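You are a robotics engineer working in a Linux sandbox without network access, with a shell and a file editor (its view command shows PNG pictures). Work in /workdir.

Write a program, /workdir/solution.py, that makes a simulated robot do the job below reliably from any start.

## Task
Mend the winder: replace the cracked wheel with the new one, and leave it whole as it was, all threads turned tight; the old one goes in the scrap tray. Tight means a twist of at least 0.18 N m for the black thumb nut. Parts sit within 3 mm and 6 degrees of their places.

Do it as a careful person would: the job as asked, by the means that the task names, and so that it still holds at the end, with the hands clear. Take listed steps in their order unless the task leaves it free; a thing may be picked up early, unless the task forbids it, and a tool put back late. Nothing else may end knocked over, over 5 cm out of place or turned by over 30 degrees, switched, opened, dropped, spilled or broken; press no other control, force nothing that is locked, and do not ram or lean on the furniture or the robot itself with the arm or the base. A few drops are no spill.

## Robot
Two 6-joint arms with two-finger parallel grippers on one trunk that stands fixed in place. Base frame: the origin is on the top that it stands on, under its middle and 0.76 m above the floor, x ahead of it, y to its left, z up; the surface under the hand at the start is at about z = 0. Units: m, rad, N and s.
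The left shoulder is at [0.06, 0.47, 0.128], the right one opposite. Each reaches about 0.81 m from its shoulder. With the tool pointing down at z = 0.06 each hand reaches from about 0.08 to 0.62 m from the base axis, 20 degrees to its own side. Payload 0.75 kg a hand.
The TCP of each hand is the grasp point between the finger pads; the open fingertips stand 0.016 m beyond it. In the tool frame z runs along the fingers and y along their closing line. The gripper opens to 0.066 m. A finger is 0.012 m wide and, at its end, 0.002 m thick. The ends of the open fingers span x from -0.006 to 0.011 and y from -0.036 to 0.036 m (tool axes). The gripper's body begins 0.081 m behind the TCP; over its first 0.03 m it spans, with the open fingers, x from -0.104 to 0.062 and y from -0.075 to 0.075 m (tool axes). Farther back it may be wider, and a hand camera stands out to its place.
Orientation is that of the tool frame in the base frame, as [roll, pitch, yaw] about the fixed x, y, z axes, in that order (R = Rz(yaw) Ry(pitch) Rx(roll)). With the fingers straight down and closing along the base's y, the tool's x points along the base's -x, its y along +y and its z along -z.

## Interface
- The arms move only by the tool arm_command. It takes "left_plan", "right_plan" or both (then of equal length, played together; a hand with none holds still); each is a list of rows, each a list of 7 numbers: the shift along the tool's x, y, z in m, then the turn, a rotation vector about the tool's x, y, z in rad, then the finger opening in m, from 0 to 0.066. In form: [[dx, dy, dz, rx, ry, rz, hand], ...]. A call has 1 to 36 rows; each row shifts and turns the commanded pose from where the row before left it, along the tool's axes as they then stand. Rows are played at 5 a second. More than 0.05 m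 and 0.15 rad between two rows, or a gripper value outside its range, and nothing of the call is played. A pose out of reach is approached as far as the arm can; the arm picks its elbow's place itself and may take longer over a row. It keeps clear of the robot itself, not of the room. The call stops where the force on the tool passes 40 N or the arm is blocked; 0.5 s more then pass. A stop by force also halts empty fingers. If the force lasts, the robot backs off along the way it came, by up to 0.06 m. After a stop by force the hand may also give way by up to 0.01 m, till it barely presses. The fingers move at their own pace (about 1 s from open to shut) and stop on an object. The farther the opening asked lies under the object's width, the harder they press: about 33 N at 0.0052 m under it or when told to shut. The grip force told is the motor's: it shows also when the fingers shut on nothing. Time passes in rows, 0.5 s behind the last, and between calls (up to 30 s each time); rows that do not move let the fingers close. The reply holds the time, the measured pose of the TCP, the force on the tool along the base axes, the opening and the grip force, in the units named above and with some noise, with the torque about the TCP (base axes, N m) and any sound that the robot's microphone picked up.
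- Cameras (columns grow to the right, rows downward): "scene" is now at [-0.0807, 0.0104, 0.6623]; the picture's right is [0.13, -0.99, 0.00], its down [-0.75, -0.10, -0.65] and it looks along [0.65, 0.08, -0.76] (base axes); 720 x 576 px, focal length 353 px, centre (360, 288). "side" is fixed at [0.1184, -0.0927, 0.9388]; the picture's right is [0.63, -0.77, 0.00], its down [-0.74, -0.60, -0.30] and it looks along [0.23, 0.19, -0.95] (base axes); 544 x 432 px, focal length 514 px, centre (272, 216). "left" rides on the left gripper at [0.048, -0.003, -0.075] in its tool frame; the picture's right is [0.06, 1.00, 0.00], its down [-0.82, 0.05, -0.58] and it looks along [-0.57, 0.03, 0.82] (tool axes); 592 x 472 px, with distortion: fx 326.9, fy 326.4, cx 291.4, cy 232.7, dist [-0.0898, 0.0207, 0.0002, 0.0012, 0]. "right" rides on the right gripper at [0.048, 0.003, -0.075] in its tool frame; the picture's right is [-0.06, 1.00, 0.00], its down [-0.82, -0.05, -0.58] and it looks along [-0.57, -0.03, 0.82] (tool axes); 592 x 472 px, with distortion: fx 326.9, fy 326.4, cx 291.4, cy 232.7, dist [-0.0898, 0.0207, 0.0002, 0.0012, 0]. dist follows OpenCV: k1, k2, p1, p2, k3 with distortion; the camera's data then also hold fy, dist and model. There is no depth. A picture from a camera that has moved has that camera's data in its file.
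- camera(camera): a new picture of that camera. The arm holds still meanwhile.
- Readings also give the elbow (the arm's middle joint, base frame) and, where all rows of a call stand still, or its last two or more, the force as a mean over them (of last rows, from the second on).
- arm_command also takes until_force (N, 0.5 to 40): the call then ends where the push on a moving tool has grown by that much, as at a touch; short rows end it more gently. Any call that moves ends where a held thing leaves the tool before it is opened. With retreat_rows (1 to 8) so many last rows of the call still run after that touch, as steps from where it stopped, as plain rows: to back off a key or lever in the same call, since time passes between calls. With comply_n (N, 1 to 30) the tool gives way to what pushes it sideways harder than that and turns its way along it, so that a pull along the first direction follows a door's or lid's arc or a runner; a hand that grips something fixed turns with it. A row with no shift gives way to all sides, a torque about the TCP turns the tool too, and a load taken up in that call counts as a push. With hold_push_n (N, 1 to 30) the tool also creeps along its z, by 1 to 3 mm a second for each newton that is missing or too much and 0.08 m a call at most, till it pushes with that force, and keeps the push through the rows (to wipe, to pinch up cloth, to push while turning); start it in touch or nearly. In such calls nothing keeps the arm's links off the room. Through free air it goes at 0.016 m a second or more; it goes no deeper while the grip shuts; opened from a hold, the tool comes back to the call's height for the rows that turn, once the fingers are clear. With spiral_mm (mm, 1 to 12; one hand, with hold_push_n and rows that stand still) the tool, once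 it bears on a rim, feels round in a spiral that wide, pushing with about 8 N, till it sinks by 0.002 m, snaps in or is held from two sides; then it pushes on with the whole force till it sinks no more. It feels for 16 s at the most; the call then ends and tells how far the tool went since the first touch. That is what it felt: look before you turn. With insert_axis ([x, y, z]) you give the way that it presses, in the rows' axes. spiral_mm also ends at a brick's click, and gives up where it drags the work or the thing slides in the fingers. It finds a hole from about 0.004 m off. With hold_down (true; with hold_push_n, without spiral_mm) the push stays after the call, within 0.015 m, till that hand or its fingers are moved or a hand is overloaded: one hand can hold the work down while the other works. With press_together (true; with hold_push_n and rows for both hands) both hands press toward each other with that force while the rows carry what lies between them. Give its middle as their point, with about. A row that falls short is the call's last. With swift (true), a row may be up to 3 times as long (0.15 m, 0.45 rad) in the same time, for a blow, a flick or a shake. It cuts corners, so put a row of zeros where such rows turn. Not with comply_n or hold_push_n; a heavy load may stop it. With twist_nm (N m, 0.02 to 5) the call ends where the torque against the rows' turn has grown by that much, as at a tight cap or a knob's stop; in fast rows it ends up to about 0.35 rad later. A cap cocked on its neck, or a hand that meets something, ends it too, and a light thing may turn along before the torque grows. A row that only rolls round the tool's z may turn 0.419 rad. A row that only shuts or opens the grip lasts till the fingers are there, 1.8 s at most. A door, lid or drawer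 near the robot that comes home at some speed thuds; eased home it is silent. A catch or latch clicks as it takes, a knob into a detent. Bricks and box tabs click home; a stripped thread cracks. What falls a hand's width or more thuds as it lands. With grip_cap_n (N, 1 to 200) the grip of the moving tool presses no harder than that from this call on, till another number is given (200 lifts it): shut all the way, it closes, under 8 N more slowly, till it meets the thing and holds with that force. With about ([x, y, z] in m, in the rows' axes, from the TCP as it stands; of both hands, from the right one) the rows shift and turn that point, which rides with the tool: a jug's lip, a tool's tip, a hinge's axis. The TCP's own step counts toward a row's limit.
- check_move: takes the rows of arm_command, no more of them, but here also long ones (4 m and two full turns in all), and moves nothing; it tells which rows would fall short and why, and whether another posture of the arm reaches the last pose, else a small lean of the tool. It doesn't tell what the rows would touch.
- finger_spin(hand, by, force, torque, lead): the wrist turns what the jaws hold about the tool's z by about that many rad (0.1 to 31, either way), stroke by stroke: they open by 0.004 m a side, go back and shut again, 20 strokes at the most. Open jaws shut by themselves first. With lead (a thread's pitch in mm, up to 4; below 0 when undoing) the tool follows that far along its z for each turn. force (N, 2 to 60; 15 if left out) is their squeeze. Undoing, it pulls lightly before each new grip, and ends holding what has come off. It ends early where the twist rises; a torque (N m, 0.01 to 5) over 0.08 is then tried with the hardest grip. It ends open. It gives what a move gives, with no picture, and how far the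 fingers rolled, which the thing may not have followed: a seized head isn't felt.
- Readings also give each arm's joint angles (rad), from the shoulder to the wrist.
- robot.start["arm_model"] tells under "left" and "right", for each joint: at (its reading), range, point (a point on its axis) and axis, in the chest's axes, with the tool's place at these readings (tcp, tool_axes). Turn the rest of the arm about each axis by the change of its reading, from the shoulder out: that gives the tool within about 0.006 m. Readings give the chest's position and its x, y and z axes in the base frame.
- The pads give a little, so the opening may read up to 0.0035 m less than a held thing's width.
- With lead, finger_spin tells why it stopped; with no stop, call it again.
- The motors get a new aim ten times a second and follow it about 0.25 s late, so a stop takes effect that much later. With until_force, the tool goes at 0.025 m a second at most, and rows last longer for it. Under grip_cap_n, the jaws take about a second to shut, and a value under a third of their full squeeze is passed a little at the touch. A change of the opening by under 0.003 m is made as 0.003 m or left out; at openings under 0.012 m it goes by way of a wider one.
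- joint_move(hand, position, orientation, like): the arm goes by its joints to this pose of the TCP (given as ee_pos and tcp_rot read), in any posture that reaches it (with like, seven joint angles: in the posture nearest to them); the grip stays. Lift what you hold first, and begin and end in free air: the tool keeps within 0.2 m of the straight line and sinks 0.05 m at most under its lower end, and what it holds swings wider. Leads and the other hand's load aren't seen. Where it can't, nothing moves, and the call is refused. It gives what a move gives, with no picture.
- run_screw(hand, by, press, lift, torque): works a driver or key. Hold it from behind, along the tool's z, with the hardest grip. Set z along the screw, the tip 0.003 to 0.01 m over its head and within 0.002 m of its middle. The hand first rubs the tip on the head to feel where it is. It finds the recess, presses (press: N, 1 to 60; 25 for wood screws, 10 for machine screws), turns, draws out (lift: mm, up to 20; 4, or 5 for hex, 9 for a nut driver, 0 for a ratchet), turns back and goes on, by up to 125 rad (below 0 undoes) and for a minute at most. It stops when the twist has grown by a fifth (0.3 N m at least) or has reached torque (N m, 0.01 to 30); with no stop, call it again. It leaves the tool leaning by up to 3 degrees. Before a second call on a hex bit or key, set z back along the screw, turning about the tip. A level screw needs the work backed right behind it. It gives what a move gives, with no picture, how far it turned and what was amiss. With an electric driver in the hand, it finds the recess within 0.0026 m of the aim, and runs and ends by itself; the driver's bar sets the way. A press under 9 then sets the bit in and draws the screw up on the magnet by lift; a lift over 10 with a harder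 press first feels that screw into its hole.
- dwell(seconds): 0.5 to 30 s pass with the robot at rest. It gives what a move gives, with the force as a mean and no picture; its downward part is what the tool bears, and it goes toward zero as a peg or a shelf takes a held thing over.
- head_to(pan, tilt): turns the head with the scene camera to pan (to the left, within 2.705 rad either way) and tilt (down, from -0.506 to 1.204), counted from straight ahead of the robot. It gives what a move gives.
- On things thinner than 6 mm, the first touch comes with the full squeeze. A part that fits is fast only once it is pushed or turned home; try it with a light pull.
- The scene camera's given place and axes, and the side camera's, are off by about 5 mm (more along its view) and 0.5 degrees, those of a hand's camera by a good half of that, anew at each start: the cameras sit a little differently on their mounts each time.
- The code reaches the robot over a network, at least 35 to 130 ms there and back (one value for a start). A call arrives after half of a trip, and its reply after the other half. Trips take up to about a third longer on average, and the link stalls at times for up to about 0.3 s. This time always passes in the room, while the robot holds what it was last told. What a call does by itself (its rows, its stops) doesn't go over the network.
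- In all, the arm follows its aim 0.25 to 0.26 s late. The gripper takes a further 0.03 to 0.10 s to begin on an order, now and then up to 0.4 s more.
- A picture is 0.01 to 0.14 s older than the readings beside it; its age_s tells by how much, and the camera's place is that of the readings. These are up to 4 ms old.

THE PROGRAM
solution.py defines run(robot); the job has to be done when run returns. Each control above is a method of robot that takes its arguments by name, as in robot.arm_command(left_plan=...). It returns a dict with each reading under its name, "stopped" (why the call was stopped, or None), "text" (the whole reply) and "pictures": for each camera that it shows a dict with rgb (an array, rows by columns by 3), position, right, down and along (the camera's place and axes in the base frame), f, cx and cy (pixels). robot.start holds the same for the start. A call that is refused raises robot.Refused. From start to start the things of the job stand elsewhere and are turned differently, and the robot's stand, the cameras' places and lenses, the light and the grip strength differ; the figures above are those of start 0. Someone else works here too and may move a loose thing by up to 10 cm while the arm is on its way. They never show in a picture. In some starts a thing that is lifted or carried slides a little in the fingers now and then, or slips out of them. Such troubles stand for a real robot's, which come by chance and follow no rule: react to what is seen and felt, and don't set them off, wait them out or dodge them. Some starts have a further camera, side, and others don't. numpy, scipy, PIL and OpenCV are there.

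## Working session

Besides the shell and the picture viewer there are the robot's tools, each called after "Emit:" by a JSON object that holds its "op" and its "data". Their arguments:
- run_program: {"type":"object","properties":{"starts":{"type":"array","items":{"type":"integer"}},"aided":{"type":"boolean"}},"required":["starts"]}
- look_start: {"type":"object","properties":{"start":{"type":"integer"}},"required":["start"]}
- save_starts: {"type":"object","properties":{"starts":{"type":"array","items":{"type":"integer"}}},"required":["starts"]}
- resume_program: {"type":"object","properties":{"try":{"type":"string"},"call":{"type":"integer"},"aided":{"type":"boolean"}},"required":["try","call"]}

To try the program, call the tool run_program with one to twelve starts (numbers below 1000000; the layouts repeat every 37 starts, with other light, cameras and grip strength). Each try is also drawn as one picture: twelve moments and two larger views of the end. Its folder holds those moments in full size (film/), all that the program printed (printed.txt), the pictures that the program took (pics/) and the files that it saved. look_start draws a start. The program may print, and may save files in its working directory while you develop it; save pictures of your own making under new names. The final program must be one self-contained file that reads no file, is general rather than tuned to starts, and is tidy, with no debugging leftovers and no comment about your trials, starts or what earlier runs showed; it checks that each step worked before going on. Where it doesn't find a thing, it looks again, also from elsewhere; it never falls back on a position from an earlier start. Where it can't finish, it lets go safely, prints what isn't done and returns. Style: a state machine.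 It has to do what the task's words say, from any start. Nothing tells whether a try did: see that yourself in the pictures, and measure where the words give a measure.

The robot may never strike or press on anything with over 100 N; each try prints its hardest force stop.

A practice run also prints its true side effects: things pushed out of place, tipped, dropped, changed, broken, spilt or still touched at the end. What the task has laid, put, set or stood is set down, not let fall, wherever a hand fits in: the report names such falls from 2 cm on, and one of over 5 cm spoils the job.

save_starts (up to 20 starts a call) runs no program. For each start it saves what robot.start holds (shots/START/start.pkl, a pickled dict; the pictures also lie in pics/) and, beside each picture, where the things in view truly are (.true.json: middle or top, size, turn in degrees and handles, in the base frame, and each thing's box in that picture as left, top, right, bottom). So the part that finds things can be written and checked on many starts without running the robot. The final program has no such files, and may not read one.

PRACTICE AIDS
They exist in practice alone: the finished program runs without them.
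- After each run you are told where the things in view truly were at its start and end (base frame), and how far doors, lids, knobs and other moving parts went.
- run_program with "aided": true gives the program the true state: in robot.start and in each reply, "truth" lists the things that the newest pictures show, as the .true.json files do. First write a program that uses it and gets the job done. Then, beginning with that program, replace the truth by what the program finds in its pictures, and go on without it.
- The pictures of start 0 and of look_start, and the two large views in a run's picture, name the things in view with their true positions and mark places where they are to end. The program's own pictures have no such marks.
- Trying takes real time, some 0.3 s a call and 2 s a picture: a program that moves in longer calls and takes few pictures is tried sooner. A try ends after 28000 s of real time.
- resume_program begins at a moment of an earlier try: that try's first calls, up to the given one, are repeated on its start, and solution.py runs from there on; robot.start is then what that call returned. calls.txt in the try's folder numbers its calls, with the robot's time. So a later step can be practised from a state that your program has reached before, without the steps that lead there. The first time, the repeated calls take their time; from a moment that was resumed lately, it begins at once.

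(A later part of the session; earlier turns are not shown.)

```bash
cd /workdir; cat dev/mk.sh dev/tail0.py dev/look0.py dev/e8.py; echo ------; cat dev/e9.py; echo -----; cat dev/common.py
```

```text
#!/bin/bash
# mk.sh experiment.py [checkpoint.pkl]
cd /workdir
cat src/[a-d]_*.py dev/tail0.py dev/look0.py > solution.py
[ -n "$2" ] && echo "CP='$(base64 -w0 $2)'" >> solution.py
cat $1 >> solution.py

import pickle, io, base64, time
np.set_printoptions(precision=2, suppress=True, linewidth=200)
class Rec:
    def __init__(s, robot): s.r=robot; s.start=robot.start; s.Refused=robot.Refused; s.log=[]; s.truth=robot.start.get('truth'); s.notes=[]; s.n0=0
    def __getattr__(s, n):
        def f(**k):
            r=getattr(s.r,n)(**k); s.log.append((n,k,r)); s.truth=r.get('truth',s.truth); return r
        return f
    def n(s): return s.n0+len(s.log)
    def save(s): pickle.dump((s.start,s.log,s.notes),open('log.pkl','wb'))
    def dump(s,name,obj):
        class P(pickle.Pickler):
            def persistent_id(p,o):
                if o is s: return 'ROBOT'
                if isinstance(o,type) and globals().get(o.__name__) is o and o.__module__==Rec.__module__: return o.__name__
                if isinstance(o,list):
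                    for k in SHARED:
                        if globals().get(k) is o: return k
                return None
        with open(f'cp_{s.n():03d}_{name}.pkl','wb') as f: P(f).dump((s.n(),obj))
    def load(s,data):
        class U(pickle.Unpickler):
            def persistent_load(u,k): return s if k=='ROBOT' else globals()[k]
        s.n0,obj=U(io.BytesIO(base64.b64decode(data))).load(); return obj
SHARED=['NUT','BRIDGE','TRAY','WINDER','BOARD','OLD_WHEEL','NEW_WHEEL']
def true(robot, name, near=None):
    return [np.r_[np.array(t['centre'])*1000,t.get('turn',t.get('yaw',0))] for t in robot.truth if t['name']==name and 'centre' in t]
def look(arm, things, wide=False, tag=''):
    view=arm.picture(); 
    if arm.gap>60:
        ex=arm.expect(lambda e: inv(arm.lens(e)))
        f=Fit(view,lambda T: finger_edges(view,T,arm.gap),ex[0],ex[2]+spread([.1]*3,[.001]*3),(20,8,4,2.5) if wide else (4,2.5))
        if f.share>.5: arm.learn((ex[0],ex[1],ex[2]+spread([.1]*3,[.001]*3)),f)
    view.mask_fingers(inv(arm.lens()),arm.gap)
    ex=arm.expect(lambda e: inv(arm.eye(e)))
    at=lambda T,sp=4: outline(view,WINDER,T,[(BOARD,T)]+[(s,T@p) for s,p in things],sp)
    start=best_shift(view,at(ex[0],8),60)@ex[0] if wide else None
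    f=Fit(view,at,ex[0],ex[2],(12,8,4,2.5) if wide else (8,4,2.5),start)
    before=arm.tool()
    if f.share>.5: arm.learn(ex,f)
    d=log(inv(before)@arm.tool())
    print(tag,'pic',arm.robot.n(),'share',round(f.share,2),f.count,'jump',d[:3],'tool',arm.tool()[:3,3],'tilt',np.degrees(turn_of(level(0,0,0,-yaw_of(arm.tool()))@arm.tool()@DOWN))[:2])
    arm.robot.notes.append((arm.robot.n(),arm.eye(),arm.lens(),arm.gap))
    return view
def state(arm,tag):
    r=arm.reply; s=arm.side
    print(tag,arm.robot.n(),'t',r['t'],'tip',apply(arm.tool(),(0,0,TIP)),'q6 %.3f'%arm.q[5],'lag',np.round((arm.aim-arm.q)*1000).astype(int),'gap %.1f'%arm.gap,'F',r[s+'_contact_force'],'M',r[s+'_ft_torque'])
tip=(0,0,TIP)
def over(L,goal,things,height=14):
    L.reach(raised(goal,height+4)); look(L,things)
    n=L.robot.n(); ok=L.line_up(goal,tip,height); print('line_up',ok,L.robot.n()-n,L.friction.ravel()*1000); look(L,things)
def unscrew(L,x,things):
    R=L.robot; foot=60; yaw=yaw_of(L.tool())
    sag,drag=L.friction
    for i in range(12):
        want=L.joints_for(level(x,0,foot+4.5+TIP,yaw_of(L.tool()))@DOWN); want[ROLL]=L.q[ROLL]
        L.play(L.rows_to(want+sag)+L.rows_still(1,34)+L.rows_rolling(-2.8)); state(L,'back')
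        z0=apply(L.tool(),tip)[2]
        if z0<61.5: raise Trouble('low')
        pull=L.q+sag; pull[ROLL]=L.aim[ROLL]
        if i>3: pull[SHOULDER]-=drag[SHOULDER]+0.012
        L.play(L.rows_still(2,0)+L.rows_to(pull)+L.rows_rolling(2.8)+L.rows_still(2)); state(L,'turn')
        rise=apply(L.tool(),tip)[2]-z0
        foot+=0.89
        if rise>3: return
def lift(L,z):
    T=L.tool(); L.move(level(*T[:2,3],z,yaw_of(T))@DOWN,step=5,free=False); state(L,'lift')
def put(L,x,y,z,yaw,things,opening=40):
    L.move(level(x,y,L.tool()[2,3],yaw)@DOWN)
    L.move(level(x,y,z+TIP+8,yaw)@DOWN,step=8)
    print('put',L.sink(tip,z,press=5)); L.grip(opening); look(L,things); 
    L.move(raised(L.tool(),30),step=6); look(L,things); L.move(level(x,y,120,yaw)@DOWN); look(L,things)
def run(robot):
    R=Rec(robot)
    try:
        L=Arm(R,'left'); B=Arm(R,'right')
        W=true(R,'bobbin winder')[0]
        for a in (L,B): a.errors[12:14]=W[:2]
        B.move(level(220-W[0],-360-W[1],220)@DOWN)
        things=[(NUT,level(41,0,60)),(NUT,level(-41,0,60)),(BRIDGE,level(0,0,52)),(wheel('brown'),level(0,0,26))]
        L.move(level(-10,10,170)@DOWN); look(L,things,True)
        L.move(level(0,0,135,-1.5)@DOWN); look(L,things,True)
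        L.move(level(20,0,125)@DOWN); look(L,things)
        for x,yaw,spot in ((41,0,(90,70)),(-41,-math.pi,(90,110))):
            L.grip(36)
            goal=level(x,0,64.5+TIP,yaw)@DOWN
            L.move(raised(goal,35))
            over(L,goal,things)
            print('sink',L.sink(tip,64.5)); look(L,things)
            R.dump('at_nut',(L,B,things))
            unscrew(L,x,things)
            things=things[1:]
            lift(L,112); look(L,things)
            L.move(level(x,0,112,yaw)@DOWN); look(L,things)
            R.dump('up',(L,B,things))
            put(L,*spot,9+4.5,0,things); print(true(R,'black thumb nut'))
        R.dump('nuts_off',(L,B,things))
        L.grip(66)
        for p in [(0,0,120,0),(30,0,110,0),(0,0,120,-1.57),(-30,0,110,-3.14)]:
            L.move(level(*p)@DOWN); look(L,things)
        L.grip(30)
        goal=level(0,0,53+TIP,-math.pi)@DOWN
        over(L,goal,things); print('sink',L.sink(tip,53)); look(L,things)
        L.grip(0); state(L,'grip'); look(L,things); things=things[1:]
        lift(L,105); look(L,things); R.dump('bridge_up',(L,B,things))
        put(L,-80,60,9+1,-math.pi/2,things,32); print(true(R,'steel bridge'))
        R.dump('bridge_off',(L,B,things))
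    finally: R.save()
------
tip=(0,0,TIP)
def over(L,goal,things,height=14):
    L.reach(raised(goal,height+4)); look(L,things)
    n=L.robot.n(); ok=L.line_up(goal,tip,height); print('line_up',ok,L.robot.n()-n,L.friction.ravel()*1000); look(L,things)
def unscrew(L,x,things):
    R=L.robot; foot=60; yaw=yaw_of(L.tool())
    sag,drag=L.friction
    for i in range(12):
        want=L.joints_for(level(x,0,foot+4.5+TIP,yaw_of(L.tool()))@DOWN); want[ROLL]=L.q[ROLL]
        L.play(L.rows_to(want+sag)+L.rows_still(1,34)+L.rows_rolling(-2.8)); state(L,'back')
        z0=apply(L.tool(),tip)[2]
        if z0<61.5: raise Trouble('low')
        pull=L.q+sag; pull[ROLL]=L.aim[ROLL]
        if i>3: pull[SHOULDER]-=drag[SHOULDER]+0.012
        L.play(L.rows_still(2,0)+L.rows_to(pull)+L.rows_rolling(2.8)+L.rows_still(2)); state(L,'turn')
        rise=apply(L.tool(),tip)[2]-z0
        foot+=0.89
        if rise>3: return
def lift(L,z):
    T=L.tool(); L.move(level(*T[:2,3],z,yaw_of(T))@DOWN,step=5,free=False); state(L,'lift')
def put(L,x,y,z,yaw,things,opening=40):
    L.move(level(x,y,L.tool()[2,3],yaw)@DOWN)
    L.move(level(x,y,z+TIP+8,yaw)@DOWN,step=8)
    print('put',L.sink(tip,z,press=5)); L.grip(opening); look(L,things); 
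    L.move(raised(L.tool(),30),step=6); look(L,things); L.move(level(x,y,120,yaw)@DOWN); look(L,things)
def run(robot):
    R=Rec(robot)
    try:
        L,B,things=R.load(CP)
        for a in (L,B): a.command=a.chain.forward(a.aim)[0]
        L.grip(66)
        for p in [(0,0,115,0),(0,0,110,-1.57),(30,0,110,-2.3),(-30,0,110,-3.6),(0,0,110,1.57)]:
            L.move(level(*p)@DOWN); look(L,things)
        L.grip(28)
        goal=level(0,0,40+TIP,math.pi/2)@DOWN
        over(L,goal,things,18); print('sink',L.sink(tip,40)); look(L,things)
        L.grip(0); state(L,'grip'); look(L,things); things=[]
        lift(L,118); look(L,things); R.dump('wheel_up',(L,B,things))
        put(L,5,195,13+14,math.pi/2,things,32); print(true(R,'cracked wheel'))
        L.grip(66)
        for p in [(0,0,115,0),(0,0,105,-1.57),(25,0,105,-2.3),(-25,0,105,-3.6),(0,0,100,1.57),(0,15,100,0.8),(-20,0,100,0)]:
            L.move(level(*p)@DOWN); look(L,things)
        L.move(level(-60,300,180,0)@DOWN)
        B.move(level(-10,-60,170)@DOWN); look(B,things,True)
        B.move(level(0,-10,135,1.5)@DOWN); look(B,things,True)
        for p in [(-20,-120,130,0),(-20,-185,100,0),(-20,-185,80,1.57),(-20,-185,75,-1.57),(-20,-185,75,-.8)]:
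            B.move(level(*p)@DOWN); look(B,things)
        R.dump('over_new',(L,B,things))
    finally: R.save()
-----
import sys,pickle,glob,os
exec(''.join(open(f).read() for f in sorted(glob.glob('/workdir/src/[a-d]_*.py'))))
np.set_printoptions(precision=2, suppress=True, linewidth=220)
def views(run):
    start,lg,notes=pickle.load(open(glob.glob(f'/workdir/runs/{run}_*')[0]+'/log.pkl','rb'))
    cams=[(i,r) for i,(n,k,r) in enumerate(lg) if n=='camera']
    out={}
    for (i,r),(n,eye,lens,gap) in zip(cams,notes):
        v=View(list(r['pictures'].values())[0]); v.eye,v.lens,v.gap,v.truth=eye,lens,gap,r.get('truth'); v.mask_fingers(inv(lens),gap); out[n]=v
    return out
def circle(x,y,z,r,n=48):
    a=np.arange(n+1)*2*np.pi/n; return np.c_[x+r*np.cos(a),y+r*np.sin(a),np.full(n+1,z)]
def zoom(v,centre,curves,half=40,S=6,T=None,gain=None):
    T=inv(v.eye) if T is None else T
    c=v.pixels(apply(T,[centre]))[0]; o=c-half
    M=np.array([[S,0,-o[0]*S],[0,S,-o[1]*S]],float)
    im=cv2.warpAffine(v.rgb,M,(2*half*S,2*half*S),flags=cv2.INTER_CUBIC)
    im=np.clip(255*(np.clip(im,0,None)/max(np.percentile(im,99),1))**0.7,0,255).astype(np.uint8)[:,:,::-1].copy()
    for cu in curves:
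        p=(v.pixels(apply(T,cu))-o)*S
        for q in p: cv2.circle(im,tuple(np.round(q).astype(int)),1,(255,0,255),-1)
    return im
def sheet(ims,cols,out='/workdir/dev/a.png'):
    while len(ims)%cols: ims.append(ims[0]*0)
    cv2.imwrite(out,np.vstack([np.hstack(ims[i:i+cols]) for i in range(0,len(ims),cols)]))
```

View /workdir/start0/pics/000_scene.png

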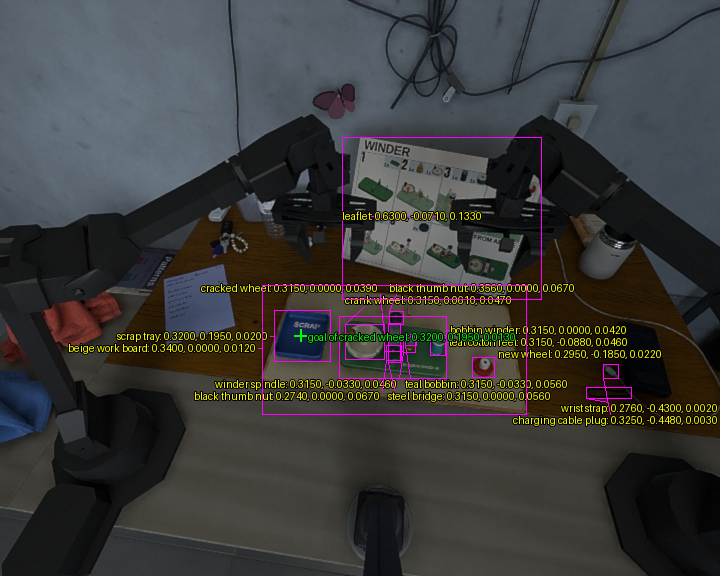

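```bash
cd /workdir; cat dev/e10.py; ls runs/0{10,11,12}_start0; cat runs/011_start0/printed.txt | cut -c1-200 | head -60; cat shots/0/pics/*scene.true.json | head -c 3000
```

```text
tip=(0,0,TIP)
def over(L,goal,things,height=14):
    L.reach(raised(goal,height+4)); look(L,things)
    n=L.robot.n(); ok=L.line_up(goal,tip,height); print('line_up',ok,L.robot.n()-n,L.friction.ravel()*1000); look(L,things)
def unscrew(L,x,things):
    R=L.robot; foot=60; yaw=yaw_of(L.tool())
    sag,drag=L.friction
    for i in range(12):
        want=L.joints_for(level(x,0,foot+4.5+TIP,yaw_of(L.tool()))@DOWN); want[ROLL]=L.q[ROLL]
        L.play(L.rows_to(want+sag)+L.rows_still(1,34)+L.rows_rolling(-2.8)); state(L,'back')
        z0=apply(L.tool(),tip)[2]
        if z0<61.5: raise Trouble('low')
        pull=L.q+sag; pull[ROLL]=L.aim[ROLL]
        if i>3: pull[SHOULDER]-=drag[SHOULDER]+0.012
        L.play(L.rows_still(2,0)+L.rows_to(pull)+L.rows_rolling(2.8)+L.rows_still(2)); state(L,'turn')
        rise=apply(L.tool(),tip)[2]-z0
        foot+=0.89
        if rise>3: return
def lift(L,z):
    T=L.tool(); L.move(level(*T[:2,3],z,yaw_of(T))@DOWN,step=5,free=False); state(L,'lift')
def put(L,x,y,z,yaw,things,opening=40):
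    L.move(level(x,y,L.tool()[2,3],yaw)@DOWN)
    L.move(level(x,y,z+TIP+8,yaw)@DOWN,step=8)
    print('put',L.sink(tip,z,press=5)); L.grip(opening); look(L,things); 
    L.move(raised(L.tool(),30),step=6); look(L,things); L.move(level(x,y,120,yaw)@DOWN); look(L,things)
def st(L,tag):
    r=L.reply; print(tag,'aim %.3f q %.3f lag %.0f'%(L.aim[5],L.q[5],(L.aim[5]-L.q[5])*1000),'M',r['left_ft_torque'],'gap %.1f'%L.gap,r['left_finger_force'],'z %.1f'%apply(L.tool(),tip)[2],[l for l in r['text'].split('\n') if not l.startswith(('left_','right_','chest','head','t:','left joints'))])
def go(L,rows,**k):
    L.read(L.robot.arm_command(left_plan=rows,**k))
    if L.reply['stopped']: L.lose_aim()
def run(robot):
    R=Rec(robot)
    try:
        L,B,things=R.load(CP)
        for a in (L,B): a.command=a.chain.forward(a.aim)[0]
        go(L,L.rows_still(3,0)); st(L,'grip')
        for i in range(10): go(L,L.rows_rolling(L.aim[5]+0.012)); st(L,'undo')
        for i in range(4): go(L,L.rows_rolling(L.aim[5]+0.1)); st(L,'undo')
        for i in range(3): go(L,L.rows_rolling(L.aim[5]-0.1)); st(L,'do')
        for i in range(24):
            go(L,L.rows_rolling(L.aim[5]-0.015)); st(L,'do')
            if L.reply['left_ft_torque'][2]>0.42: break
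        look(L,things); print(true(R,'black thumb nut'),true(R,'bobbin winder'))
        for cap in (4,8):
            go(L,L.rows_rolling(L.aim[5]+1.5)); st(L,'undo')
            go(L,L.rows_still(1,34)+L.rows_rolling(L.aim[5]+0.5)); st(L,'open')
            go(L,L.rows_still(3,0),grip_cap_n=cap); st(L,'grip%d'%cap)
            for i in range(4): go(L,L.rows_rolling(L.aim[5]-0.7)); st(L,'do')
            look(L,things); print(true(R,'black thumb nut'),true(R,'bobbin winder'))
            go(L,L.rows_still(1,34)); go(L,L.rows_still(3,0),grip_cap_n=200); st(L,'hard')
            for i in range(6): go(L,L.rows_rolling(L.aim[5]+0.015)); st(L,'undo')
    finally: R.save()
runs/010_start0:
calls.txt
cp_023_at_nut.pkl
cp_041_up.pkl
cp_061_at_nut.pkl
cp_080_up.pkl
cp_089_nuts_off.pkl
cp_127_bridge_up.pkl
cp_136_bridge_off.pkl
film
film.png
log.pkl
pics
printed.txt
solution.py

runs/011_start0:
calls.txt
cp_184_wheel_up.pkl
cp_224_over_new.pkl
film
film.png
log.pkl
pics
printed.txt
solution.py

runs/012_start0:
calls.txt
film
film.png
log.pkl
pics
printed.txt
solution.py
 pic 139 share 0.98 373 jump [-0.1  -0.17 -0.12] tool [  2.73   1.36 117.98] tilt [0.02 0.27]
 pic 141 share 0.93 317 jump [ 0.21 -0.23 -0.32] tool [  1.76  -0.1  107.6 ] tilt [ 0.   -0.09]
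 pic 143 share 0.92 340 jump [-0.25  0.14  0.1 ] tool [ 30.11   0.   107.29] tilt [-0.08 -0.08]
 pic 145 share 0.94 309 jump [ 0.13  0.01 -0.09] tool [-28.6    0.2  110.97] tilt [0.03 0.01]
 pic 148 share 0.92 272 jump [-0.13 -0.01  0.35] tool [ -1.15   0.12 112.45] tilt [-0.03 -0.21]
 pic 151 share 0.86 152 jump [ 0.34 -0.04 -0.27] tool [ 1.5  -1.26 77.94] tilt [ 0.06 -0.2 ]
line_up False 26 [ -3.83 -16.51  11.19   6.36  -3.5  -18.02   3.79  22.75   3.08   3.6   -0.65   3.9 ]
 pic 178 share 0.87 157 jump [ 0.06 -0.17  0.1 ] tool [ 0.7  -0.81 73.95] tilt [-1.08  1.09]
sink 39.73911337189878
 pic 180 share 0.9 169 jump [0.13 0.03 0.12] tool [-0.44  1.11 56.11] tilt [-0.2  -0.52]
grip 181 t 395.2 tip [-0.05  1.85 39.97] q6 2.642 lag [ -3 -16  10   7  -5 -18] gap 16.6 F [-2.4, 3.9, 0.5] M [-0.15, -0.11, -0.02]
 pic 182 share 0.9 150 jump [0.06 0.09 0.03] tool [-0.18  1.61 56.44] tilt [-0.14 -0.63]
lift 183 t 399.2 tip [ 0.66  1.5  99.45] q6 2.635 lag [ -2 -25  20   5  -9 -15] gap 16.6 F [2.7, -4.5, -0.3] M [0.05, 0.1, -0.03]
 pic 184 share 0.83 132 jump [ 0.04 -0.11  0.11] tool [  0.83   1.41 115.84] tilt [ 0.19 -0.2 ]
put 27.15655062392755
 pic 189 share 0.0 0 jump [0. 0. 0.] tool [  0.48 197.27  43.58] tilt [ 0.95 -0.15]
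 pic 191 share 0.0 0 jump [0. 0. 0.] tool [ -2.79 199.87  71.83] tilt [0.95 0.04]
 pic 193 share 0.0 0 jump [0. 0. 0.] tool [  2.02 196.05 117.7 ] tilt [-0.04  0.2 ]
[array([316., 195.,  26., -89.])]
 pic 196 share 0.95 370 jump [-0.21 -0.05  0.04] tool [  1.92   2.09 114.11] tilt [ 0.44 -0.09]
 pic 198 share 0.91 317 jump [ 0.22  0.01 -0.15] tool [  1.12  -0.06 104.3 ] tilt [-0.19  0.31]
 pic 200 share 0.94 347 jump [-0.4  -0.17  0.24] tool [ 27.7    1.11 103.84] tilt [-0.18  0.08]
 pic 202 share 0.97 369 jump [ 0.23  0.07 -0.22] tool [-24.65  -1.64  99.16] tilt [-0.3  -0.41]
 pic 205 share 0.93 293 jump [-0.    0.15  0.39] tool [ 1.27 -0.01 99.62] tilt [-0.19  0.08]
 pic 207 share 0.86 278 jump [-0.19 -0.42  0.26] tool [ 1.3  12.94 99.88] tilt [-0.05 -0.03]
 pic 209 share 0.88 346 jump [-0.42 -0.07  0.05] tool [-19.62   1.15  98.79] tilt [0.06 0.22]
 pic 212 share 0.81 320 jump [-0.89 -4.86  0.17] tool [-10.16 -66.19 164.07] tilt [-1.67 -0.31]
 pic 214 share 0.97 272 jump [ 0.24 -0.49  1.16] tool [  0.39 -10.08 131.71] tilt [0.91 0.48]
 pic 216 share 0.93 264 jump [-0.88  0.19 -0.76] tool [ -21.24 -119.19  125.27] tilt [-0.78  0.38]
 pic 218 share 0.87 88 jump [-0.17  0.43 -0.06] tool [ -21.06 -182.39  100.25] tilt [ 0.21 -0.02]
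 pic 220 share 0.75 175 jump [-0.57 -0.44  0.41] tool [ -19.38 -186.38   82.45] tilt [-0.25 -0.04]
 pic 222 share 0.0 0 jump [0. 0. 0.] tool [ -20.28 -186.17   74.97] tilt [0.18 0.33]
 pic 224 share 0.0 0 jump [-0.  0.  0.] tool [ -20.93 -184.44   75.27] tilt [0.15 0.07]
{"time_s": 0.0, "things": [{"name": "crank wheel", "centre": [0.315, 0.061, 0.047], "size": [0.08, 0.08, 0.041], "yaw": -90.0, "tilt": 0, "foot_top_z": [0.026, 0.067], "box": [345, 324, 384, 359]}, {"name": "winder spindle", "centre": [0.315, -0.033, 0.046], "size": [0.024, 0.023, 0.04], "yaw": -90.0, "tilt": 0, "foot_top_z": [0.026, 0.066], "box": [403, 336, 415, 352]}, {"name": "teal bobbin", "centre": [0.315, -0.033, 0.056], "size": [0.02, 0.019, 0.012], "yaw": -90.0, "tilt": 0, "foot_top_z": [0.05, 0.062], "box": [405, 334, 416, 345]}, {"name": "teal cotton reel", "centre": [0.315, -0.088, 0.046], "size": [0.025, 0.024, 0.04], "yaw": -90.0, "tilt": 0, "foot_top_z": [0.026, 0.066], "box": [430, 335, 445, 355]}, {"name": "new wheel", "centre": [0.295, -0.185, 0.022], "size": [0.04, 0.039, 0.025], "yaw": -90.0, "tilt": 0, "foot_top_z": [0.009, 0.034], "box": [472, 357, 494, 377]}, {"name": "steel bridge", "centre": [0.315, 0.0, 0.056], "size": [0.02, 0.106, 0.008], "yaw": -90.0, "tilt": 0, "foot_top_z": [0.052, 0.06], "box": [388, 323, 400, 362]}, {"name": "black thumb nut", "centre": [0.274, 0.0, 0.067], "size": [0.027, 0.026, 0.014], "yaw": -90.0, "tilt": 0, "foot_top_z": [0.06, 0.074], "box": [386, 345, 401, 360]}, {"name": "black thumb nut", "centre": [0.356, 0.0, 0.067], "size": [0.027, 0.026, 0.014], "yaw": -90.0, "tilt": 0, "foot_top_z": [0.06, 0.074], "box": [389, 311, 403, 324]}, {"name": "cracked wheel", "centre": [0.315, 0.0, 0.039], "size": [0.04, 0.039, 0.025], "yaw": -90.0, "tilt": 0, "foot_top_z":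 [0.026, 0.051], "box": [384, 336, 403, 351]}, {"name": "scrap tray", "top": [0.32, 0.195, 0.013], "size": [0.094, 0.104], "yaw": -90.0}, {"name": "scrap tray", "centre": [0.32, 0.195, 0.02], "size": [0.1, 0.11, 0.022], "yaw": -90.0, "tilt": 0, "foot_top_z": [0.009, 0.031], "box": [274, 310, 330, 361]}, {"name": "bobbin winder", "centre": [0.315, 0.0, 0.042], "size": [0.22, 0.112, 0.065], "yaw": -90.0, "tilt": 0, "foot_top_z": [0.009, 0.074], "box": [339, 316, 446, 378]}, {"name": "beige work board", "centre": [0.34, 0.0, 0.012], "size": [0.52, 0.26, 0.023], "yaw": -90.0, "tilt": 0, "foot_top_z": [0.0, 0.023], "box": [262, 285, 526, 414]}, {"name": "leaflet", "centre": [0.63, -0.071, 0.133], "size": [0.42, 0.193, 0.265], "yaw": -103.0, "tilt": 0, "foot_top_z": [0.0, 0.265], "box": [342, 137, 541, 299]}, {"name": "wrist strap", "centre": [0.276, -0.43, 0.002], "corners": [[0.291, -0.466, 0.002], [0.274, -0.388, 0.002], [0.266, -0.39, 0.002], [0.277, -0.468, 0.002]], "top_z": 0.002, "box": [586, 387, 631, 398]}, {"name": "charging cable plug", "centre": [0.325, -0.448, 0.003], "size": [0.011, 0.006, 0.03], "yaw": -54.0, "tilt": 90, "foot_top_z": [0.0, 0.006], "box": [603, 364, 618, 378]}]}
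```

```bash
cd /workdir; ls runs/011_start0/pics | tr '\n' ' '; ls runs/010_start0/pics | tr '\n' ' '; cat dev/grid.py; cat runs/010_start0/printed.txt | cut -c1-190 | tail -42
```

```text
169_left.json 169_left.png 172_left.json 172_left.png 174_left.json 174_left.png 176_left.json 176_left.png 179_left.json 179_left.png 182_left.json 182_left.png 185_left.json 185_left.png 215_left.json 215_left.png 217_left.json 217_left.png 219_left.json 219_left.png 221_left.json 221_left.png 227_left.json 227_left.png 229_left.json 229_left.png 231_left.json 231_left.png 234_left.json 234_left.png 237_left.json 237_left.png 239_left.json 239_left.png 241_left.json 241_left.png 244_left.json 244_left.png 246_left.json 246_left.png 249_left.json 249_left.png 252_right.json 252_right.png 254_right.json 254_right.png 256_right.json 256_right.png 258_right.json 258_right.png 261_right.json 261_right.png 263_right.json 263_right.png 265_right.json 265_right.png 000_left.json 000_left.png 000_right.json 000_right.png 000_scene.json 000_scene.png 000_side.json 000_side.png 004_left.json 004_left.png 006_left.json 006_left.png 009_left.json 009_left.png 013_left.json 013_left.png 026_left.json 026_left.png 029_left.json 029_left.png 052_left.json 052_left.png 055_left.json 055_left.png 061_left.json 061_left.png 063_left.json 063_left.png 066_left.json 066_left.png 073_left.json 073_left.png 077_left.json 077_left.png 079_left.json 079_left.png 101_left.json 101_left.png 105_left.json 105_left.png 111_left.json 111_left.png 113_left.json 113_left.png 115_left.json 115_left.png 119_left.json 119_left.png 121_left.json 121_left.png 123_left.json 123_left.png 125_left.json 125_left.png 131_left.json 131_left.png 151_left.json 151_left.png 153_left.json 153_left.png 155_left.json 155_left.png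 158_left.json 158_left.png 163_left.json 163_left.png 165_left.json 165_left.png 168_left.json 168_left.png import sys,cv2,numpy as np,os
# grid.py out cols scale [crop=x0,y0,x1,y1] files...
out=sys.argv[1]; cols=int(sys.argv[2]); sc=float(sys.argv[3]); fs=sys.argv[4:]
crop=None
if fs[0].startswith('crop='): crop=list(map(int,fs[0][5:].split(','))); fs=fs[1:]
ims=[]
for f in fs:
    im=cv2.imread(f)
    if crop: im=im[crop[1]:crop[3],crop[0]:crop[2]]
    g=min(2.0,110/max(im.mean(),1)); im=np.clip(im*max(g*0.8,1),0,255).astype(np.uint8)
    im=cv2.resize(im,None,fx=sc,fy=sc,interpolation=cv2.INTER_CUBIC if sc>1 else cv2.INTER_AREA)
    if ims and im.shape!=ims[0].shape: im=cv2.resize(im,ims[0].shape[1::-1])
    cv2.putText(im,os.path.basename(f)[:-4],(4,16),0,0.5,(0,255,255),1); ims.append(im)
while len(ims)%cols: ims.append(ims[0]*0)
cv2.imwrite(out,np.vstack([np.hstack(ims[i:i+cols]) for i in range(0,len(ims),cols)]))
sink 65.94553995496301
 pic 61 share 0.9 233 jump [-0.08  0.16  0.11] tool [-41.04   0.75  82.33] tilt [-0.15  0.29]
back 62 t 141.3 tip [-41.64  -0.05  66.2 ] q6 -2.782 lag [ -4 -11   4   6  -4 -18] gap 32.9 F [-1.9, 3.0, -1.3] M [-0.09, -0.12, 0.02]
turn 63 t 145.9 tip [-40.59   0.31  66.82] q6 2.803 lag [ -1 -14   6   8  -4  -3] gap 25.4 F [0.6, -0.7, 0.0] M [0.19, -0.09, -0.05]
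back 64 t 149.9 tip [-40.98  -0.26  67.34] q6 -2.782 lag [ -2 -13   9   6  -6 -18] gap 34.4 F [-0.1, -0.4, -0.2] M [0.03, 0.11, -0.02]
turn 65 t 154.5 tip [-40.47  -0.36  68.25] q6 2.801 lag [ -2 -15   7   8  -4  -1] gap 25.7 F [-0.3, 0.1, -1.3] M [0.12, -0.18, -0.08]
back 66 t 158.5 tip [-40.43  -1.38  68.67] q6 -2.777 lag [ -2 -13  10   6  -2 -23] gap 33.7 F [1.7, -2.3, 0.7] M [0.04, 0.11, 0.02]
turn 67 t 163.1 tip [-40.6   -1.19  69.28] q6 2.801 lag [ -3 -12   3   7  -1  -1] gap 25.9 F [2.3, -7.3, 1.8] M [0.27, -0.15, -0.06]
back 68 t 167.1 tip [-41.33  -0.58  70.28] q6 -2.779 lag [ -2 -11   9   3  -6 -21] gap 33.8 F [-0.7, 0.0, 0.9] M [0.14, 0.03, -0.01]
turn 69 t 171.7 tip [-40.63  -0.48  70.81] q6 2.806 lag [ -2 -15   6   9  -3  -6] gap 25.7 F [-0.5, 3.9, -2.9] M [-0.02, -0.12, -0.05]
back 70 t 175.8 tip [-40.4   -1.62  71.32] q6 -2.786 lag [ -2 -12  11   5  -2 -14] gap 33.7 F [2.0, -3.2, 0.2] M [0.0, 0.05, 0.05]
turn 71 t 180.4 tip [-40.46  -1.55  72.26] q6 2.808 lag [ -3 -44  -2   7   4  -8] gap 25.0 F [2.6, -5.6, -14.2] M [0.0, -0.03, -0.03]
back 72 t 184.6 tip [-40.95  -0.71  72.92] q6 -2.782 lag [ -3  -6   3   7   1 -18] gap 33.9 F [0.7, 0.5, 0.5] M [0.04, 0.06, 0.05]
turn 73 t 189.2 tip [-40.75  -0.78  74.06] q6 2.806 lag [ -2 -46   3   6   0  -6] gap 24.8 F [2.8, -6.5, -10.8] M [0.11, -0.05, -0.09]
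back 74 t 193.4 tip [-40.58  -1.35  76.37] q6 -2.779 lag [ -3  -4   8   7  -3 -21] gap 33.7 F [-0.7, 0.9, 0.7] M [0.01, 0.09, 0.04]
turn 75 t 198.0 tip [-41.36  -1.37  83.22] q6 2.810 lag [ -4 -35   3   6  -5 -10] gap 24.8 F [-0.6, 1.2, -3.9] M [-0.12, -0.13, -0.07]
lift 76 t 199.8 tip [-41.87  -2.05  97.59] q6 2.815 lag [ -2 -16  14   2  -9 -13] gap 24.8 F [-3.9, 8.0, -3.0] M [-0.16, -0.01, 0.0]
 pic 77 share 0.68 150 jump [-0.2  -0.17  0.03] tool [-41.67  -1.79 114.06] tilt [0.25 0.1 ]
 pic 80 share 0.9 367 jump [0.22 0.04 0.07] tool [-41.7   -1.63 113.78] tilt [0.22 0.04]
put 20.633805266862716
 pic 85 share 1.0 10 jump [0.1  0.24 0.01] tool [ 88.08 110.56  37.05] tilt [-0.01  0.35]
 pic 87 share 1.0 30 jump [-0.15  0.22 -0.01] tool [ 87.14 111.29  67.4 ] tilt [-0.32  0.2 ]
 pic 89 share 1.0 54 jump [-0.56  0.28 -0.03] tool [ 89.77 109.73 120.89] tilt [-0.25  0.04]
[array([ 405.,  110.,   16., -110.]), array([ 403.,   72.,   16., -112.])]
 pic 92 share 0.94 359 jump [-0.15 -0.24 -0.03] tool [  0.4   -1.67 120.46] tilt [ 0.26 -0.01]
 pic 94 share 0.96 381 jump [ 0.02 -0.    0.02] tool [ 31.12  -1.24 108.42] tilt [0.1  0.12]
 pic 96 share 0.94 297 jump [-0.2  -0.06 -0.4 ] tool [  2.19  -1.21 118.76] tilt [ 0.24 -0.08]
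 pic 98 share 0.91 358 jump [ 0.05  0.18 -0.14] tool [-29.4   -2.34 109.85] tilt [0.08 0.54]
 pic 103 share 0.94 308 jump [-0.05 -0.17 -0.08] tool [ 0.58 -1.08 88.05] tilt [0.18 0.09]
line_up True 17 [ -3.53 -18.64   8.61   5.09  -0.32 -16.32   2.87  23.39   4.3    1.54   1.38   3.31]
 pic 121 share 0.89 270 jump [-0.06  0.22 -0.1 ] tool [ 0.62 -1.73 83.11] tilt [1.01 0.74]
sink 51.673771116374155
 pic 123 share 0.9 146 jump [0.05 0.05 0.08] tool [-0.22  0.15 68.09] tilt [-0.63 -0.03]
grip 124 t 289.2 tip [-0.69  0.37 52.06] q6 -2.063 lag [ -4 -22  12   5  -8 -16] gap 19.2 F [-2.8, 4.4, -1.1] M [-0.12, -0.13, 0.01]
 pic 125 share 0.93 147 jump [ 0.02  0.1  -0.01] tool [-0.62  0.07 68.57] tilt [-0.68 -0.16]
lift 126 t 292.1 tip [-1.28  1.2  87.08] q6 -2.066 lag [ -4 -19   3   5   0 -15] gap 19.2 F [-2.5, 3.0, -3.0] M [-0.05, 0.04, -0.02]
 pic 127 share 0.94 338 jump [ 0.01 -0.12 -0.  ] tool [ -1.24   1.25 103.59] tilt [-0.24 -0.11]
put 9.469016309570296
 pic 132 share 0.72 126 jump [ 0.37 -0.74 -0.11] tool [-82.13  61.33  26.17] tilt [-0.42  1.19]
 pic 134 share 0.74 163 jump [-0.08  0.23 -0.1 ] tool [-81.66  62.29  57.46] tilt [-0.22  1.05]
 pic 136 share 0.82 234 jump [-0.07  0.32 -0.32] tool [-80.17  60.67 120.91] tilt [ 0.21 -0.23]
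[array([233.,  62.,  13.,   0.])]
```

```bash
cd /workdir; P=runs/010_start0/pics; Q=runs/011_start0/pics; python3 dev/grid.py dev/a.png 3 1 $P/101_left.png $P/105_left.png $P/155_left.png $P/158_left.png $Q/221_left.png $Q/234_left.png $Q/241_left.png $Q/261_right.png $Q/265_right.png
```

```text
(no output)
```

View /workdir/dev/a.png

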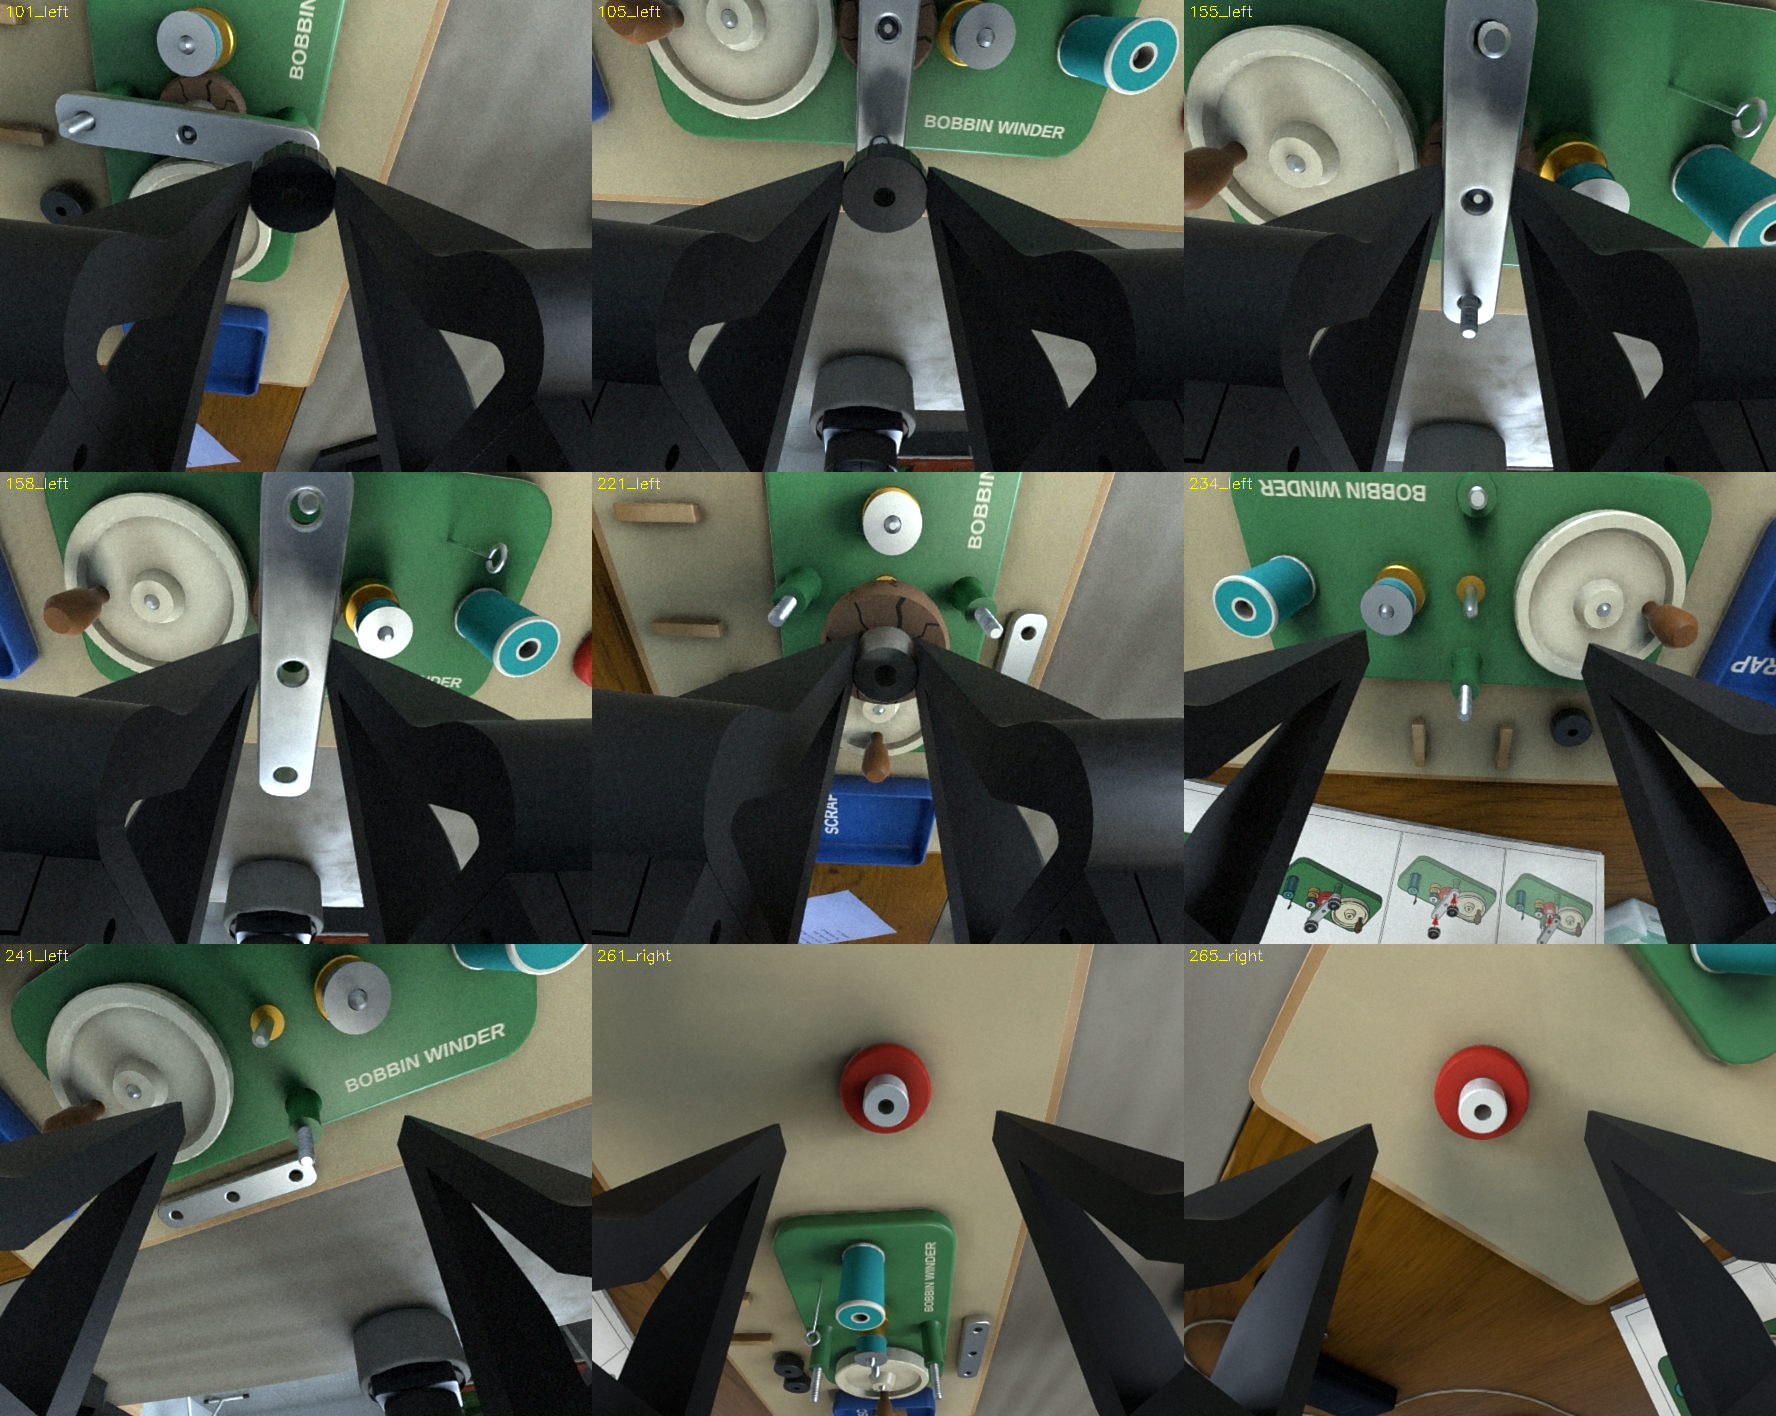

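```bash
cd /workdir; sed -n '1,12p;95,112p' runs/010_start0/calls.txt | cut -c1-200; echo; head -5 runs/012_start0/calls.txt | cut -c1-200; grep -n "" runs/012_start0/calls.txt | sed -n '26,34p' | cut -c1-200; head -3 runs/011_start0/calls.txt | cut -c1-200; wc -l runs/01*/calls.txt
```

```text
1 4.1 s arm_command
2 6.9 s arm_command
3 7.0 s camera
4 10.9 s arm_command
5 11.0 s camera
6 14.9 s arm_command
7 15.0 s camera
8 16.6 s arm_command
9 18.2 s arm_command
10 19.6 s arm_command
11 19.7 s camera
12 21.2 s arm_command
95 239.7 s arm_command
96 239.8 s camera
97 244.0 s arm_command
98 244.1 s camera
99 246.1 s arm_command
100 247.9 s arm_command
101 249.3 s arm_command
102 250.8 s arm_command
103 250.9 s camera
104 252.4 s arm_command
105 254.4 s arm_command
106 256.6 s arm_command
107 258.9 s arm_command
108 260.9 s arm_command
109 262.9 s arm_command
110 264.9 s arm_command
111 266.9 s arm_command
112 269.1 s arm_command

1 4.1 s arm_command
2 6.9 s arm_command
3 7.0 s camera
4 10.9 s arm_command
5 11.0 s camera
26:26 43.6 s arm_command
27:27 44.4 s arm_command
28:28 45.2 s arm_command
29:29 46.0 s arm_command
30:30 46.8 s arm_command
31:31 47.6 s arm_command
32:32 48.4 s arm_command
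33:33 49.2 s arm_command
34:34 50.0 s arm_command
1 4.1 s arm_command
2 6.9 s arm_command
3 7.0 s camera
  136 runs/010_start0/calls.txt
  224 runs/011_start0/calls.txt
   98 runs/012_start0/calls.txt
  458 total
```

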